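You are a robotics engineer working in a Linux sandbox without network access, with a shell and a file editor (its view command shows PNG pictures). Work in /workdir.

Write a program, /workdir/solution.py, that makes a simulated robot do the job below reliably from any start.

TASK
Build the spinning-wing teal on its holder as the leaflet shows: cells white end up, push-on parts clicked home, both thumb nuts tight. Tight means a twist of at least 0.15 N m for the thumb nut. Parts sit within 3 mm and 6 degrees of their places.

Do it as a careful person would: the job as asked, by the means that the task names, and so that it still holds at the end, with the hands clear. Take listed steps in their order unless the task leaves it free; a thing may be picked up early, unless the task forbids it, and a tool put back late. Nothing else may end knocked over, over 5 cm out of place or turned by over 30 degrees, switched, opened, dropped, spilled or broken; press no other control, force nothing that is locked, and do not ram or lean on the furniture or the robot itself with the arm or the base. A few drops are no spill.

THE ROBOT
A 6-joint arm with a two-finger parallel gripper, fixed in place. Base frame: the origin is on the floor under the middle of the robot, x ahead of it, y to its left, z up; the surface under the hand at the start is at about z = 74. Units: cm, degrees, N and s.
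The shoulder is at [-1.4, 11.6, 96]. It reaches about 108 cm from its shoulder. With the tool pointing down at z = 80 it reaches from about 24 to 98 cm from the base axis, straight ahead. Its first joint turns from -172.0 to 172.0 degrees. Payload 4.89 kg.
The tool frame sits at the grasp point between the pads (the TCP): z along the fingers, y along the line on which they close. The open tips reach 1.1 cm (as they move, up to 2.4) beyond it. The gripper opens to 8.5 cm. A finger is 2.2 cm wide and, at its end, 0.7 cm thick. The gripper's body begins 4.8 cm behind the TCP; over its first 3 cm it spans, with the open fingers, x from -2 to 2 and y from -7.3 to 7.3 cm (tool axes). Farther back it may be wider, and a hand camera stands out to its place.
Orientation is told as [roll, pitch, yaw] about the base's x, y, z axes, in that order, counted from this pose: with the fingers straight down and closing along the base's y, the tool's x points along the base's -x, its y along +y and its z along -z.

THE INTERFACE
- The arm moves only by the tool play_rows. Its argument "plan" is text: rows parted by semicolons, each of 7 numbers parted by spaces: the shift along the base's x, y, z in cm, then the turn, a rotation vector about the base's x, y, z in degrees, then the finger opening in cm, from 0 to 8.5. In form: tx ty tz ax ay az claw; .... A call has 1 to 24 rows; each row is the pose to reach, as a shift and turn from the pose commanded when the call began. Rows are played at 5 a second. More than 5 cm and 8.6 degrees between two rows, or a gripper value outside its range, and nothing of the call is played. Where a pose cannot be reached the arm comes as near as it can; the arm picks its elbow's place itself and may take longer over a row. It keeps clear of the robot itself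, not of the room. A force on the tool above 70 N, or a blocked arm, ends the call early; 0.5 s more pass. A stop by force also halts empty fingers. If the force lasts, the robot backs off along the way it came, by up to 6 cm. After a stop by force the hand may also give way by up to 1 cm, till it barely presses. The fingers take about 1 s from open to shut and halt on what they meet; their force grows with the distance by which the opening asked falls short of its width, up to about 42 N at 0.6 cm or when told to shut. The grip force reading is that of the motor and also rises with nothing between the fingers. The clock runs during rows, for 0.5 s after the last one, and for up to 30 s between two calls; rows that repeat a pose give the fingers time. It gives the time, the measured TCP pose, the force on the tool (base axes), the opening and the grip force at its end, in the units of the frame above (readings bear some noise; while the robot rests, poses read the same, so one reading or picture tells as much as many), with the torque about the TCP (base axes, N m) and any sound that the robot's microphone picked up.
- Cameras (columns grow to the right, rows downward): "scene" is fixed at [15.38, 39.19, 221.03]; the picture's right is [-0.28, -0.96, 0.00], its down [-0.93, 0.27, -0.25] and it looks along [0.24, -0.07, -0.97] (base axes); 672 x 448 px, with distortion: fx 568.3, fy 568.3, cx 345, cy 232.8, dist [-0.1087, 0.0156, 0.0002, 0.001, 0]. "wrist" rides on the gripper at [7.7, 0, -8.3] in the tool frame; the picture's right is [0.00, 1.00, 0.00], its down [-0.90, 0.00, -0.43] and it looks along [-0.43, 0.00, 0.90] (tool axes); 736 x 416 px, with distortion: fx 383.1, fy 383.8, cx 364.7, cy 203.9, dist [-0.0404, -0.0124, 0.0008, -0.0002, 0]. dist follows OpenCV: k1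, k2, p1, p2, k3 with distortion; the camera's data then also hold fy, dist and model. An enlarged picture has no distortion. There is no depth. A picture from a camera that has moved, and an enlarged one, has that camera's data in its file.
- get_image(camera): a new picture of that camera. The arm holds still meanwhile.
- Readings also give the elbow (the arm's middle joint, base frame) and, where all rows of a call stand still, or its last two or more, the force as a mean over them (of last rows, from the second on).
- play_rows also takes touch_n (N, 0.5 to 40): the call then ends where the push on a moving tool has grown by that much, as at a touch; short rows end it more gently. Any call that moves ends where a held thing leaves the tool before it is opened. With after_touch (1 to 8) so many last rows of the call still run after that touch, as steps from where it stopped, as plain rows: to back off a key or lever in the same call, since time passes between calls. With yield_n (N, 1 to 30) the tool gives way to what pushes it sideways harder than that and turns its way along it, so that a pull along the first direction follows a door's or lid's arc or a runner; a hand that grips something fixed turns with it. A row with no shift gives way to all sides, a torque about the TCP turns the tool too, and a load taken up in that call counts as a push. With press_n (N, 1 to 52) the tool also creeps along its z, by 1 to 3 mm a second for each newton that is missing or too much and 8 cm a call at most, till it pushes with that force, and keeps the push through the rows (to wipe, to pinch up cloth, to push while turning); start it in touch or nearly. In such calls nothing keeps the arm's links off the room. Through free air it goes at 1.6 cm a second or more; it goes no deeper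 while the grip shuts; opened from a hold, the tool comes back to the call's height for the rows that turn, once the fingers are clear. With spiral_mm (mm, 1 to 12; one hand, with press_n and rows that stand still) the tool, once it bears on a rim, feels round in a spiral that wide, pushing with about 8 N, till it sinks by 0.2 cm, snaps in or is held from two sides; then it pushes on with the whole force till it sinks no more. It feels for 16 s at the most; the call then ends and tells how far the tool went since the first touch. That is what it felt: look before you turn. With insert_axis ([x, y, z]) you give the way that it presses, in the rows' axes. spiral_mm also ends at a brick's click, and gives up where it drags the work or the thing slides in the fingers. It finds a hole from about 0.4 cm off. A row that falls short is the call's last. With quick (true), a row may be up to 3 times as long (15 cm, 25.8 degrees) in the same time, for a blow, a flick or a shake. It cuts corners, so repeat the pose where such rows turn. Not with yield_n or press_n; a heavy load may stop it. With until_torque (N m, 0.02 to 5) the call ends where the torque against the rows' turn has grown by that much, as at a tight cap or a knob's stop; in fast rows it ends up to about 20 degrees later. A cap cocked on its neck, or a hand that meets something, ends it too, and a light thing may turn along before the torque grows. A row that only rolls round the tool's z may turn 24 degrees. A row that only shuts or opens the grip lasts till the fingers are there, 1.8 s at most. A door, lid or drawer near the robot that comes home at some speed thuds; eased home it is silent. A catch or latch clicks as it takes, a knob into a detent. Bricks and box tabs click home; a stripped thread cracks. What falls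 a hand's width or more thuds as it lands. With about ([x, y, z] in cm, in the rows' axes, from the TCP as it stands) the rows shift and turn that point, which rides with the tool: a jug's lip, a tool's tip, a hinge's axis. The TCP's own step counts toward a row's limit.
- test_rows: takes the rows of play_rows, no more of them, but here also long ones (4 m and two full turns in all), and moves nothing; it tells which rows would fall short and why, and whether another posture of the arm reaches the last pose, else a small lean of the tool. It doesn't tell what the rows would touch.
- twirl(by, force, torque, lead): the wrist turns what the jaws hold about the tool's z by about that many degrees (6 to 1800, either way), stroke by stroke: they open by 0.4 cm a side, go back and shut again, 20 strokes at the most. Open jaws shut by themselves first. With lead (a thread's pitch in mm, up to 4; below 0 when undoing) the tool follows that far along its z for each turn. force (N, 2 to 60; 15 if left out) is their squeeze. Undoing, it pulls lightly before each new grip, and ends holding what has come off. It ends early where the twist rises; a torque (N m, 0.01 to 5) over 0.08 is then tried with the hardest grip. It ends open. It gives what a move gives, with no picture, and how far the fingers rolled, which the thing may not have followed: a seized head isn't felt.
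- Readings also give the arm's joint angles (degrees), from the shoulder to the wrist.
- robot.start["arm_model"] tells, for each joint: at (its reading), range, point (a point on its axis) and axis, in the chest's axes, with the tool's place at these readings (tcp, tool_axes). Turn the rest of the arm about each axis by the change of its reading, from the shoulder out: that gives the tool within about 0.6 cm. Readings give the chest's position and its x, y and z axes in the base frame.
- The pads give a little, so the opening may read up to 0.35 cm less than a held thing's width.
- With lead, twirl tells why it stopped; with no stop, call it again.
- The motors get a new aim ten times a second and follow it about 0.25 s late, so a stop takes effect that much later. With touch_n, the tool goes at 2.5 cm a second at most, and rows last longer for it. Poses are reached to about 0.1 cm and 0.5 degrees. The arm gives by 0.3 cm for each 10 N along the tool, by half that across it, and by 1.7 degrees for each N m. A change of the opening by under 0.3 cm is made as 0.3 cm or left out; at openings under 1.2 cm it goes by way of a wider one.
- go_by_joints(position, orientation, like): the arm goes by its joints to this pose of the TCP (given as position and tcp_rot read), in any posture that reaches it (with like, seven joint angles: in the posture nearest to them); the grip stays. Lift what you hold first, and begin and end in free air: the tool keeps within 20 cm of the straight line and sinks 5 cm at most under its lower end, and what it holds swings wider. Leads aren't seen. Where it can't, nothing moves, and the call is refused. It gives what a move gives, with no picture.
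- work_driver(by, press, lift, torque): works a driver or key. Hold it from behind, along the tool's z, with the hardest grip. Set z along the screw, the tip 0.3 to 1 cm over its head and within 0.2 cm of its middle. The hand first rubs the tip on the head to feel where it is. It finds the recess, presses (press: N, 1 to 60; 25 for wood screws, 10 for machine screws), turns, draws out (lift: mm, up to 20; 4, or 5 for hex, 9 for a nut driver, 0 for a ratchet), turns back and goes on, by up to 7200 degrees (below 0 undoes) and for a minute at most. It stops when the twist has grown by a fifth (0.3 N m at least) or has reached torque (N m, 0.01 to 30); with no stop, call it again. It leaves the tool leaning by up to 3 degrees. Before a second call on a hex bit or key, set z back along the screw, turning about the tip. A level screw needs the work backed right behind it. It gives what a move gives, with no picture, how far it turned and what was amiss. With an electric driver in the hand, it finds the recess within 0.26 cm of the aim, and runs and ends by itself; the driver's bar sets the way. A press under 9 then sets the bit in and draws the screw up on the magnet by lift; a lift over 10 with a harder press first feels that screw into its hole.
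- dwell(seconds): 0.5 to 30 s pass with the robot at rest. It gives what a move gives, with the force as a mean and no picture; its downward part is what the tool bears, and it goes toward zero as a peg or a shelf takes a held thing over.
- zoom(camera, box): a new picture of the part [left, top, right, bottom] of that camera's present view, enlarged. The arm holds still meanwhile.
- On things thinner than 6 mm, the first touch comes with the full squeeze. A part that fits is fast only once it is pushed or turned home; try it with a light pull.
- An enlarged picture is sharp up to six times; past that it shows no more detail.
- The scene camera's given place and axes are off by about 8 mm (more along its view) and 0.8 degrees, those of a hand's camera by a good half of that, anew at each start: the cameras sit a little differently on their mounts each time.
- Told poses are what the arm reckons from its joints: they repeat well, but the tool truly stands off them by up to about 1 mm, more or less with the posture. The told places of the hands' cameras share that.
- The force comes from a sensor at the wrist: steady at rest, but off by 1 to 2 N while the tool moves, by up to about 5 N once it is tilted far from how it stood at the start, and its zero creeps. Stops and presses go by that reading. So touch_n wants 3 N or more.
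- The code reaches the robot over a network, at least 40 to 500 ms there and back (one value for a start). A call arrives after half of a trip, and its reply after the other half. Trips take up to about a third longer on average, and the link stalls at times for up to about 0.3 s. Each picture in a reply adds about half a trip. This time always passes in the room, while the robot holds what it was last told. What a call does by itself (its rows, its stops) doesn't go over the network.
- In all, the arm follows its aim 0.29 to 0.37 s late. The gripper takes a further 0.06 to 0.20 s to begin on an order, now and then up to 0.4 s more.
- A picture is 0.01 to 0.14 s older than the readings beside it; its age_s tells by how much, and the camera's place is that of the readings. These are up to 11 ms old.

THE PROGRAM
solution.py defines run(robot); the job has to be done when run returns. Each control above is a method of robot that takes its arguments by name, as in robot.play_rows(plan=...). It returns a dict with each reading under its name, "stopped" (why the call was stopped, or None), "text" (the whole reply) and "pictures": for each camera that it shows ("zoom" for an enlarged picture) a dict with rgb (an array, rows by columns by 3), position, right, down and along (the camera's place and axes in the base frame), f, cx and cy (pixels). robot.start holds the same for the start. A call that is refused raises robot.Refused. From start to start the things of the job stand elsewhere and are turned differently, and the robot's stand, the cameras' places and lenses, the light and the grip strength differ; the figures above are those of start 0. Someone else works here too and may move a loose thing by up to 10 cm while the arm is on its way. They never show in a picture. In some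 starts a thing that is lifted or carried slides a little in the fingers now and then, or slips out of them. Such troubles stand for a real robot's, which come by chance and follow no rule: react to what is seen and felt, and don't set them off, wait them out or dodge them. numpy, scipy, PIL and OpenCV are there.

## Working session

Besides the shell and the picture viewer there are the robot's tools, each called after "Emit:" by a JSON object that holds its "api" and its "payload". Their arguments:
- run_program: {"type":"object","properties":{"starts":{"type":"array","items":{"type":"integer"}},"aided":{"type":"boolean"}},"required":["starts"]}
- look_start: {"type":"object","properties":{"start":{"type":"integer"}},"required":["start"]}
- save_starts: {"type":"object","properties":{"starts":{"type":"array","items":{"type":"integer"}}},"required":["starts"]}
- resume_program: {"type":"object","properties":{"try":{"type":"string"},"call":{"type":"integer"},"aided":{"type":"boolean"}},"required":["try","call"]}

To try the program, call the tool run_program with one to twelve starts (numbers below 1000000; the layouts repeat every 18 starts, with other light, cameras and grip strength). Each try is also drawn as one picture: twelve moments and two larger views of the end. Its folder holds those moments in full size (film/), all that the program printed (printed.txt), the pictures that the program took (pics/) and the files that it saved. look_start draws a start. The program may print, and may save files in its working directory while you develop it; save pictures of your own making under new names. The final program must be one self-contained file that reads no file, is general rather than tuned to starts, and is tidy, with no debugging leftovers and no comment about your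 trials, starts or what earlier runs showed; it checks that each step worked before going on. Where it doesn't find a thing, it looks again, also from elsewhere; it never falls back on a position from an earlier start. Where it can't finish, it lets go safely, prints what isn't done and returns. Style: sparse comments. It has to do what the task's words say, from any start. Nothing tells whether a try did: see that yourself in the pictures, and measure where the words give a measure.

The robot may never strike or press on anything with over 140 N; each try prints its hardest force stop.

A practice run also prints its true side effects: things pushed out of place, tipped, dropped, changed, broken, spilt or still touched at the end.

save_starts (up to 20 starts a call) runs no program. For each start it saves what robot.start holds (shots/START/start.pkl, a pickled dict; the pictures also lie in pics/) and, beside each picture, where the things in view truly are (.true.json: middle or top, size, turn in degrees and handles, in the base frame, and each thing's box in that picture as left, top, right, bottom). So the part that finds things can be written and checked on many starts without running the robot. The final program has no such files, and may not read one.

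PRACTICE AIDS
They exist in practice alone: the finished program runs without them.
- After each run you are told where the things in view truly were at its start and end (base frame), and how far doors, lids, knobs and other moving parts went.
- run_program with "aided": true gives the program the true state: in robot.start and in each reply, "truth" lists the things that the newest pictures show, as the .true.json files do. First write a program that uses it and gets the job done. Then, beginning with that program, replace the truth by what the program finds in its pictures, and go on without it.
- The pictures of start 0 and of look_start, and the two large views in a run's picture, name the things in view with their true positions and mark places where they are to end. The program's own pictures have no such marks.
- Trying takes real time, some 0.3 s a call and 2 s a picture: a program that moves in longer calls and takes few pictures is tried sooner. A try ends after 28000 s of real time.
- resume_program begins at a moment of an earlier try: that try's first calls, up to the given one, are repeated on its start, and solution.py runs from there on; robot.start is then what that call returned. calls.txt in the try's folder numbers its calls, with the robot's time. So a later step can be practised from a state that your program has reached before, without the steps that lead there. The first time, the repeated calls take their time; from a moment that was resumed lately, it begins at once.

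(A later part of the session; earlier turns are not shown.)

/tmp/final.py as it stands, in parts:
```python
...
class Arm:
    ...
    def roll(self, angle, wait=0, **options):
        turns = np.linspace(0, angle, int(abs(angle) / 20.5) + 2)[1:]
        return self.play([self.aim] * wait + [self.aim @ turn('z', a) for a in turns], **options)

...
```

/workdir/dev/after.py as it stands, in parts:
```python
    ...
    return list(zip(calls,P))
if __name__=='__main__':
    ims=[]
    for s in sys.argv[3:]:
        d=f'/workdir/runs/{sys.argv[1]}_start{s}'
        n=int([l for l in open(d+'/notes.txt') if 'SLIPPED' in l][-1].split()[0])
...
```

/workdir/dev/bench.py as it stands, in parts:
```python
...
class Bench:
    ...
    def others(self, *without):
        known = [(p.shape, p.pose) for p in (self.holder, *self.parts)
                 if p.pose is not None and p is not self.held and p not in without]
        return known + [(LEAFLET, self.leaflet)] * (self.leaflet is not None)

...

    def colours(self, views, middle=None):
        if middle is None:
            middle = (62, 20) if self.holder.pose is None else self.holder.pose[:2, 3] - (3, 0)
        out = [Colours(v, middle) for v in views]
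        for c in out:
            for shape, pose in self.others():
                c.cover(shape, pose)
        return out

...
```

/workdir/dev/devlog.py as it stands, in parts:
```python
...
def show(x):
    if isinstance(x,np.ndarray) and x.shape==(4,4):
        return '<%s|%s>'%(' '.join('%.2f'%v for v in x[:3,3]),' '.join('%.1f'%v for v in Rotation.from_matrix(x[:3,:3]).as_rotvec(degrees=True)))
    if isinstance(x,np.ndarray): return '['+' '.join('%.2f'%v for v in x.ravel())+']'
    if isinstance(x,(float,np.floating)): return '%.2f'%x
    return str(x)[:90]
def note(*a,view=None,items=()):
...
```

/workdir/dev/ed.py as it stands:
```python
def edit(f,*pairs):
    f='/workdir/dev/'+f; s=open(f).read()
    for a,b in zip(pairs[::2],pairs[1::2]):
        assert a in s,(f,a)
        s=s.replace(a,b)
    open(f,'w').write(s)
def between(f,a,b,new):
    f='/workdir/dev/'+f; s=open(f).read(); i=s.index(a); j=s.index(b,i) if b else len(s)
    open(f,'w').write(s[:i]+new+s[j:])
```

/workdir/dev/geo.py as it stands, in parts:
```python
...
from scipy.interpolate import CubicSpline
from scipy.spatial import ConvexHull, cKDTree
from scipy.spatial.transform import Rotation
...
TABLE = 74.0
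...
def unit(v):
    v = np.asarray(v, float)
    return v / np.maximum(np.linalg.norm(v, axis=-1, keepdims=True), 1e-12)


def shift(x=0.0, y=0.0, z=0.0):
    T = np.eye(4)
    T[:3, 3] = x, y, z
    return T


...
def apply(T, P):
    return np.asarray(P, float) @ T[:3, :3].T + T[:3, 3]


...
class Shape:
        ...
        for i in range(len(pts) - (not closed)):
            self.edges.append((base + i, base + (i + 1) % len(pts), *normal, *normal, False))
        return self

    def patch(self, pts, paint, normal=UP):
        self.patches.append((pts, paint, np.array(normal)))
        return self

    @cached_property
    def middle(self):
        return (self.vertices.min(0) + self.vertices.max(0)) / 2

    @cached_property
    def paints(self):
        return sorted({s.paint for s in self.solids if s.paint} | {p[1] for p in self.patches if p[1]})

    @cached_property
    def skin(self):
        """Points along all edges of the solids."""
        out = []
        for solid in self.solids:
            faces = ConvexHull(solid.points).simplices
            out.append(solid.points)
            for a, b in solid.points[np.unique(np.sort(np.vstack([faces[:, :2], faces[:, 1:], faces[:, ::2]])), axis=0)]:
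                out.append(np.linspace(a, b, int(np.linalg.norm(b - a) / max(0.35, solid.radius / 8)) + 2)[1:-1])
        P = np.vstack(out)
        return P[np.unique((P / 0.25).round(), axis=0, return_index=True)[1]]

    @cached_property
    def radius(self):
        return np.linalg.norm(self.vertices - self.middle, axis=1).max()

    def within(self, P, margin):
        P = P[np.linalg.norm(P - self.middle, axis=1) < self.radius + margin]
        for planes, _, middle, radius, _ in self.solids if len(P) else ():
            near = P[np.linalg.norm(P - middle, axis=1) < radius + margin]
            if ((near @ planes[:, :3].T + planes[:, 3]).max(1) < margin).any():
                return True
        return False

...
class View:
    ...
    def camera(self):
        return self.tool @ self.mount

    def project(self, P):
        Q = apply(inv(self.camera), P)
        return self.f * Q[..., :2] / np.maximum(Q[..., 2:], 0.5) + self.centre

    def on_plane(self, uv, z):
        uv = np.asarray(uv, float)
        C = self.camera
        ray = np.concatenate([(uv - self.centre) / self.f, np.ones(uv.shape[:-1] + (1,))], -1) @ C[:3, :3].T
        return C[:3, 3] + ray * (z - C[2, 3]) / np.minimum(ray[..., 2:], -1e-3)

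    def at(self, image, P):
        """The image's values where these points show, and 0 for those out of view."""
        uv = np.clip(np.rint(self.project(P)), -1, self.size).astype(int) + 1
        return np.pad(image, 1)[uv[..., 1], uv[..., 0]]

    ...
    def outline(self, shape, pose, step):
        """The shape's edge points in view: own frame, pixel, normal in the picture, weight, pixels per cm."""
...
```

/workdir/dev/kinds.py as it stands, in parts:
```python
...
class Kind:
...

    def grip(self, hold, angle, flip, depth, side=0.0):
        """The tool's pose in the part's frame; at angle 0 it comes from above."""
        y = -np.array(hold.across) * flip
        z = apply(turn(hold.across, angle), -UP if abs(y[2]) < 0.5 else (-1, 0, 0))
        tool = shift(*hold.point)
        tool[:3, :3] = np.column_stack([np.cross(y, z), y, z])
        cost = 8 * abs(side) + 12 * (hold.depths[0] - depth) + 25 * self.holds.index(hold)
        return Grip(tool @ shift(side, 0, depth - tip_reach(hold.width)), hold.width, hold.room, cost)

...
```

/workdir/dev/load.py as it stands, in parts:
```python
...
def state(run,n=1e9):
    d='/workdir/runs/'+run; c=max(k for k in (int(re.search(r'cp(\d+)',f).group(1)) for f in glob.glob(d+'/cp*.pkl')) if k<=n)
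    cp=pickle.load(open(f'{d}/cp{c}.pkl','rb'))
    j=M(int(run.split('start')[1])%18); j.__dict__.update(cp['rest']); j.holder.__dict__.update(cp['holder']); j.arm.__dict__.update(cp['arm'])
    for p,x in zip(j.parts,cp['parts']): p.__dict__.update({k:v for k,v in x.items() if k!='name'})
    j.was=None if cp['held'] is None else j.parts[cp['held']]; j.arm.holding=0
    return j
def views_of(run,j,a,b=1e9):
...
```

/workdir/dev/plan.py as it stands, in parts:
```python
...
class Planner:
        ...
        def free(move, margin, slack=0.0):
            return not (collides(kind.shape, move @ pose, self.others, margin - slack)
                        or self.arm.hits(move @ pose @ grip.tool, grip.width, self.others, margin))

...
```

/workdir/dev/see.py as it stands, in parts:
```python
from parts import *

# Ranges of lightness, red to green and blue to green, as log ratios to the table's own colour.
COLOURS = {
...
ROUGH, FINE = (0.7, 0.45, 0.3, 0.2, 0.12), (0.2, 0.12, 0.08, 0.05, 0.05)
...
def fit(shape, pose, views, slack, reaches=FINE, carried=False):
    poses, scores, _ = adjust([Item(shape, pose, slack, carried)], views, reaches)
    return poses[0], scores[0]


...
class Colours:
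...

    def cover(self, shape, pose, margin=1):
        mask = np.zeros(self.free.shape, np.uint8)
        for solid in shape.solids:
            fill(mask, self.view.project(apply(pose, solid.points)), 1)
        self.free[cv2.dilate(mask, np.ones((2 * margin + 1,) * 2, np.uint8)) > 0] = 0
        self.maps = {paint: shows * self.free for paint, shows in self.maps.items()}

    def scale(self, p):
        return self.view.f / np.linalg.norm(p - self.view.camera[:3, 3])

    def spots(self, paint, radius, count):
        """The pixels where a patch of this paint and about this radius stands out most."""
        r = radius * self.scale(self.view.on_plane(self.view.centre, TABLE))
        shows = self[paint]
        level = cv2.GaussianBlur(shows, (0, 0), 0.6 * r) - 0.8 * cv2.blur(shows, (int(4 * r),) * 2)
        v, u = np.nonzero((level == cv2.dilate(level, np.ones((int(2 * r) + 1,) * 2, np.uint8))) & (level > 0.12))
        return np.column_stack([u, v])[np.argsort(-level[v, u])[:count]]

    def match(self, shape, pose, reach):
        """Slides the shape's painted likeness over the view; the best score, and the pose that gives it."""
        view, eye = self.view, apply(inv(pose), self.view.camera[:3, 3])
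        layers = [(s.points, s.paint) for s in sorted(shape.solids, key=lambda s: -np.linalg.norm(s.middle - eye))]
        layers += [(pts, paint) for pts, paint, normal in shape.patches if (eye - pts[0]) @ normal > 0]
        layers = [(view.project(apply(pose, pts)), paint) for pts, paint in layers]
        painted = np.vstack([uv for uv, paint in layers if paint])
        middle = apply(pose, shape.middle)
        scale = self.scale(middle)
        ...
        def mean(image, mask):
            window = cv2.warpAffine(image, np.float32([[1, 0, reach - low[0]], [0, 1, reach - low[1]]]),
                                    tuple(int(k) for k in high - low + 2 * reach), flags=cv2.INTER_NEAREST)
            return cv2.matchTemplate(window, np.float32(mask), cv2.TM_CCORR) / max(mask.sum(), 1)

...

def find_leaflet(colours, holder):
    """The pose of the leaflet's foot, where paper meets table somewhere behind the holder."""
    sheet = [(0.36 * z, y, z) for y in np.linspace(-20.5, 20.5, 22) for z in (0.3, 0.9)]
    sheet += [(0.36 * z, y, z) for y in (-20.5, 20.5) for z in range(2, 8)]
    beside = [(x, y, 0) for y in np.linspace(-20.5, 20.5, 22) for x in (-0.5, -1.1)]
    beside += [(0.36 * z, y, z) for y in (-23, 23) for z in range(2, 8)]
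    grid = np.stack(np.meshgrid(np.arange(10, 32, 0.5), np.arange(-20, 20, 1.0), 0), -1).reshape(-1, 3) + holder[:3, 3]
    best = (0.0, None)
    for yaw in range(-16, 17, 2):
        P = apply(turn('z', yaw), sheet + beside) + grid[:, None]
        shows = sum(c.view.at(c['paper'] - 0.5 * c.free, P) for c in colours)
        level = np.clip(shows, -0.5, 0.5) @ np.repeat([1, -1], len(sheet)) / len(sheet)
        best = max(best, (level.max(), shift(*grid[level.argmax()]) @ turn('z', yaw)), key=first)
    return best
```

View /workdir/pics/m.png

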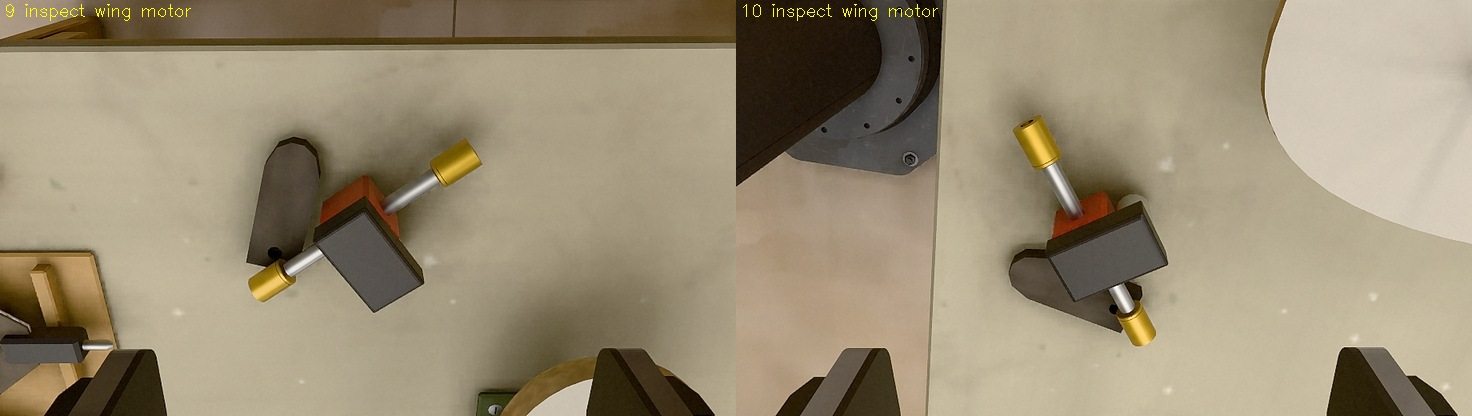

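```bash
cd /workdir/dev; mkdir -p ../bak; cp *.py ../bak/; python3 - <<'E'
from ed import *
edit('geo.py', "    @cached_property\n    def radius(self):", '''    @cached_property
    def dots(self):
        """For each paint: points spread over the faces that show it, with normals as long as the area they stand for."""
        faces = {paint: [] for paint in self.paints}
        for solid in (s for s in self.solids if s.paint):
            hull = ConvexHull(solid.points)
            faces[solid.paint] += zip(solid.points[hull.simplices], hull.equations[:, :3])
        for pts, paint, normal in (p for p in self.patches if p[1]):
            faces[paint] += [(np.array([pts.mean(0), a, b]), normal) for a, b in zip(pts, np.roll(pts, 1, 0))]
        rng, out = np.random.default_rng(0), {}
        for paint in faces:
            corners, normals = (np.array(k) for k in zip(*faces[paint]))
            areas = np.linalg.norm(np.cross(corners[:, 1] - corners[:, 0], corners[:, 2] - corners[:, 0]), axis=1) / 2
            n = 400 // len(faces)
            k = np.searchsorted(areas.cumsum(), (np.arange(n) + 0.5) / n * areas.sum())
            P = (rng.dirichlet([1, 1, 1], n)[:, None] @ corners[k])[:, 0]
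            bare = [not self.within(p[None], 0) for p in P + 0.05 * normals[k]]
            out[paint] = P[bare], normals[k][bare] * areas.sum() / n
        return out

    @cached_property
    def radius(self):''')
edit('see.py', "    def cover(self, shape, pose, margin=1):\n        mask = np.zeros(self.free.shape, np.uint8)\n        for solid in shape.solids:\n",
"    def cover(self, shape, pose, margin=1, paints=None):\n        mask = np.zeros(self.free.shape, np.uint8)\n        for solid in (s for s in shape.solids if paints is None or s.paint in paints):\n")
between('see.py', "    def spots(self, paint, radius, count):", "    def match(", '''    def patches(self, paint, radius):
        """How much a patch of this paint and about this radius (pixels) stands out at each pixel."""
        return cv2.GaussianBlur(self[paint], (0, 0), 0.6 * radius) - 0.8 * cv2.blur(self[paint], (int(4 * radius),) * 2)

    def spots(self, paint, radius, count):
        """The pixels where a patch of this paint and about this radius (cm) stands out most."""
        r = radius * self.scale(self.view.on_plane(self.view.centre, TABLE))
        level = self.patches(paint, r)
        v, u = np.nonzero((level == cv2.dilate(level, np.ones((int(2 * r) + 1,) * 2, np.uint8))) & (level > 0.12))
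        return np.column_stack([u, v])[np.argsort(-level[v, u])[:count]]

    def odds(self, paint, radius):
        """The log odds at each pixel that it shows a thing of this paint and radius (pixels), not its surroundings."""
        usual = np.clip(cv2.blur(self[paint], (int(5 * radius),) * 2), 0.1, 0.8)
        return (self[paint] * np.log(0.8 / usual) + (1 - self[paint]) * np.log(0.2 / (1 - usual))) * self.free

''')
edit('see.py', "def find_leaflet(", '''def peaks(kind, colours, near, reach):
    """The paints and points, on the table or above it, at which the views agree on one of this kind's marks."""
    across, out = np.linspace(-reach, reach, 61), []
    grid = np.stack(np.meshgrid(near[0] + across, near[1] + across, TABLE + np.arange(0.5, 14, 0.5)), -1)
    for paint in kind.marks:
        level = sum(c.view.at(c.patches(paint, kind.spot * c.scale(near)), grid) for c in colours)
        top = (level == maximum_filter(level, (int(60 / reach) + 1,) * 2 + (7,))) & (level > 0.2)
        out += [(paint, p) for p in grid[top][np.argsort(-level[top])[:4]]]
    return out


def tumbled(kind, colours, near, reach):
    """As search, for a part within reach of a point that may lie at any height and in any attitude."""
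    shape, rng, best = kind.shape, np.random.default_rng(0), (0.0, None)
    odds = [(c.view, paint, c.odds(paint, shape.radius * c.scale(near))) for c in colours for paint in shape.paints]

    def likeness(R, t):
        total = 0
        for view, paint, image in odds:
            P, N = (shape.dots[paint][0] - shape.middle) @ R.swapaxes(-1, -2) + t[..., None, :], shape.dots[paint][1]
            facing = (unit(view.camera[:3, 3] - t)[..., None, :] @ R)[..., 0, :] @ N.T
            total = total + (np.maximum(facing, 0) * view.at(image, P)).sum(-1)
        return total - 1e3 * (t[..., 2] + (R[..., 2, :] @ (shape.skin[::8] - shape.middle).T).min(-1) < TABLE - 0.6)

    found = []
    for paint, point in peaks(kind, colours, near, reach):
        R = Rotation.random(1200, rng).as_matrix()
        t = point - (R @ (rng.choice(shape.dots[paint][0], 1200) - shape.middle)[..., None])[..., 0]
        keep = np.argsort(-likeness(R, t))[:24]
        R, t, rows = R[keep], t[keep], np.arange(24)
        for spread in np.geomspace(0.4, 0.05, 14):
            steps = spread * rng.normal(size=(24, 16, 6)) * np.linspace(0, 1, 16)[:, None]
            R = Rotation.from_rotvec(steps[..., 3:].reshape(-1, 3)).as_matrix().reshape(24, 16, 3, 3) @ R[:, None]
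            t = t[:, None] + steps[..., :3] * kind.spot
            level = likeness(R, t)
            R, t = R[rows, level.argmax(1)], t[rows, level.argmax(1)]
        found += zip(level.max(1), R, t)
    tried = []
    for level, R, t in sorted(found, key=first, reverse=True):
        pose = shift(*t - R @ shape.middle)
        pose[:3, :3] = R
        if level > 0 and len(tried) < 10 and not any(kind.same(pose, other) for other in tried):
            tried.append(pose)
            pose, edges = fit(shape, pose, [c.view for c in colours], (1, 1, 1, 15, 15, 15), ROUGH[1:] + FINE[2:])
            score = max(0.0, np.mean([c.match(shape, pose, 0.1)[0] for c in colours]))
            note('try', level, score, edges, pose)  # dbg
            best = max(best, (score ** 0.35 * edges ** 0.65, pose), key=first)
    return best


def find_leaflet(''', "from parts import *\n", "from parts import *\nnote = lambda *a: None  # dbg\n")
edit('geo.py', "from scipy.spatial import ConvexHull", "from scipy.ndimage import maximum_filter\nfrom scipy.spatial import ConvexHull")
edit('kinds.py', "    def grip(self, hold,", '''    def same(self, A, B):
        """Whether the part lies much alike at both poses."""
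        return any(abs(apply(A @ S, self.shape.vertices) - apply(B, self.shape.vertices)).max() < 0.2 + 0.2 * self.shape.radius
                   for S in self.alike)

    def grip(self, hold,''')
edit('bench.py', "    def colours(self, views, middle=None):", "    def colours(self, views, middle=None, paints=None):", "                c.cover(shape, pose)\n        return out", "                c.cover(shape, pose, 1, paints)\n        return out")
E
cat > t5.py <<'E'
"""tumbled() on the wide views after the last slip"""
from load import *
import see
ims=[]
def draw(v,shape,pose,txt,half=9):
    im=(255*(v.rgb[:,:,::-1]/255.)**0.75).astype(np.uint8).copy()
    c=v.centre; r=150
    if pose is not None:
        c=v.project(apply(pose,shape.middle)); r=int((shape.radius+2)*v.f/np.linalg.norm(pose[:3,3]-v.camera[:3,3]))
    im=cv2.warpAffine(im,np.float32([[130/r,0,130-c[0]*130/r],[0,130/r,130-c[1]*130/r]]),(260,260))
    if pose is not None:
        for p in (v.outline(shape,pose,0.1)[1]-c)*130/r+130: im[int(p[1])%260,int(p[0])%260]=(255,0,255)
    cv2.putText(im,txt,(4,16),0,0.5,(0,255,255),1); ims.append(im)
def sheet(n=6):
    L=ims+[0*ims[0]]*(-len(ims)%n); cv2.imwrite('/workdir/pics/m.png',np.vstack([np.hstack(L[i:i+n]) for i in range(0,len(L),n)]))
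if __name__=='__main__':
  for s in sys.argv[2:]:
    run=f'{sys.argv[1]}_start{s}'; l=[l for l in open(f'/workdir/runs/{run}/notes.txt') if 'SLIPPED' in l][-1]; n=int(l.split()[0])
    j=state(run,n); p=next(p for p in j.parts if p.name in l); p.pose=None; near=np.array([float(x) for x in l.split('<')[1].split('|')[0].split()]); near[2]=78
    V=[v for v in views_of(run,j,n) if v.f<400 and abs(v.project(near)/v.size-0.5).max()<0.42][:12]
    V=[V[i] for i in sorted({0,*np.argsort([-np.linalg.norm(v.camera[:2,3]-V[0].camera[:2,3]) for v in V])[:2]})]
    for v in V: v.blockers+=j.others()
    t=time.time(); sc,pose=tumbled(p.kind,j.colours(V,None,p.shape.paints),near,22)
    print(s,p.name,len(V),'%.1fs'%(time.time()-t),'%.2f'%sc,devlog.show(pose),None if pose is None else apply(pose,p.shape.middle).round(1))
    draw(V[0],p.shape,pose,'%s %.2f'%(s,sc))
  sheet()
E
OMP_NUM_THREADS=1 python3 t5.py 036 110 111 113 114 115 116 117 118 119 120 121
```

```text
110 wing motor 3 2.4s 0.77 <57.17 23.64 81.90|-0.3 0.7 131.3> [56.6 24.3 84.1]
111 wing motor 3 2.6s 0.37 <67.91 29.19 84.15|107.0 -21.3 -76.0> [66.3 27.7 83.3]
113 wing motor 3 2.7s 0.67 <37.57 8.16 78.41|-171.5 -54.2 0.9> [38.2  8.6 76.2]
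114 battery bridge 3 2.4s 0.77 <70.55 9.09 84.00|179.6 -0.9 1.6> [70.6  9.1 83.4]
115 belly shell 3 3.3s 0.36 <64.59 14.12 78.00|-21.5 -1.9 167.4> [63.6 14.1 82.3]
116 front cell 3 3.3s 0.66 <53.55 22.34 79.35|18.8 51.6 -95.2> [54.  21.1 80.5]
117 front cell 1 1.0s 0.84 <54.66 9.37 75.03|71.4 -103.8 -84.0> [53.3 10.2 74.5]
118 front thumb nut 1 0.8s 0.85 <44.43 21.93 74.65|-21.5 5.1 -68.8> [44.6 22.1 75.4]
119 wing motor 3 2.6s 0.35 <60.52 23.36 80.86|100.4 26.6 136.1> [62.4 24.  82.2]
120 wing motor 3 2.5s 0.33 <59.75 12.14 78.78|-140.9 -32.6 51.7> [58.8 13.2 76.9]
121 belly shell 3 3.3s 0.67 <49.59 8.67 78.06|0.2 -0.9 -179.7> [49.7  8.7 82.5]
```

View /workdir/pics/m.png

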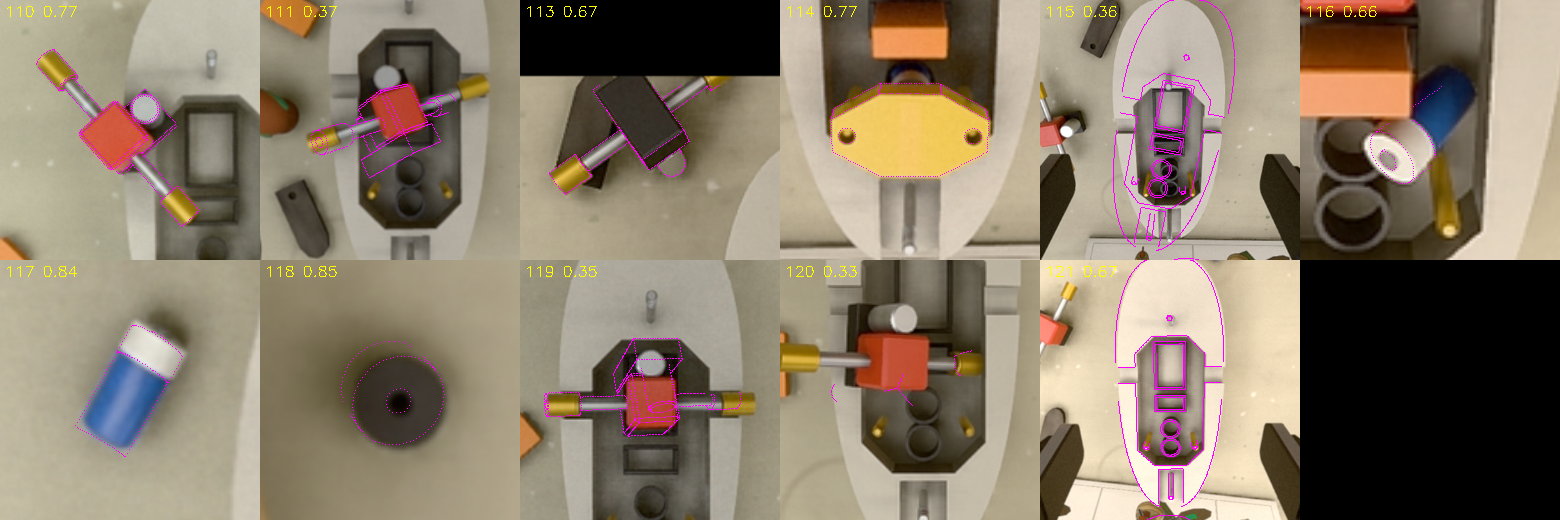

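```bash
cd /workdir; ls dev bak; wc -l dev/{geo,parts,see,kinds,arm,plan,bench,job}.py
```

```text
bak:
after.py
arm.py
ba.py
bench.py
build.py
colours.py
common0.py
data.py
devlog.py
devsol.py
e1.py
e2.py
e3.py
e4.py
ed.py
explib.py
explib2.py
geo.py
job.py
kinds.py
l_belly.py
l_fing.py
l_holder.py
l_joint.py
l_small.py
l_small2.py
learn.py
load.py
mock.py
mont.py
om.py
parts.py
plan.py
see.py
sum.py
sv.py
t1.py
t2.py
t3.py

dev:
__pycache__
after.py
arm.py
ba.py
back.pkl
belly.pkl
bench.py
bridge.pkl
build.py
cell.pkl
colours.py
common0.py
data.py
devlog.py
devsol.py
e1.py
e2.py
e3.py
e4.py
ed.py
explib.py
explib2.py
geo.py
head.pkl
holder.pkl
job.py
kinds.py
l.sh
l_belly.py
l_fing.py
l_holder.py
l_joint.py
l_small.py
l_small2.py
leaf.txt
learn.py
load.py
m.sh
mock.py
mont.py
motor.pkl
n.sh
nut.pkl
om.py
parts.py
plan.py
recv.pkl
resume.txt
see.py
sum.py
sv.py
t1.py
t2.py
t3.py
t5.py
tail.pkl
wing.pkl
  307 dev/geo.py
  154 dev/parts.py
  314 dev/see.py
   84 dev/kinds.py
  200 dev/arm.py
   91 dev/plan.py
  309 dev/bench.py
  380 dev/job.py
 1839 total
```

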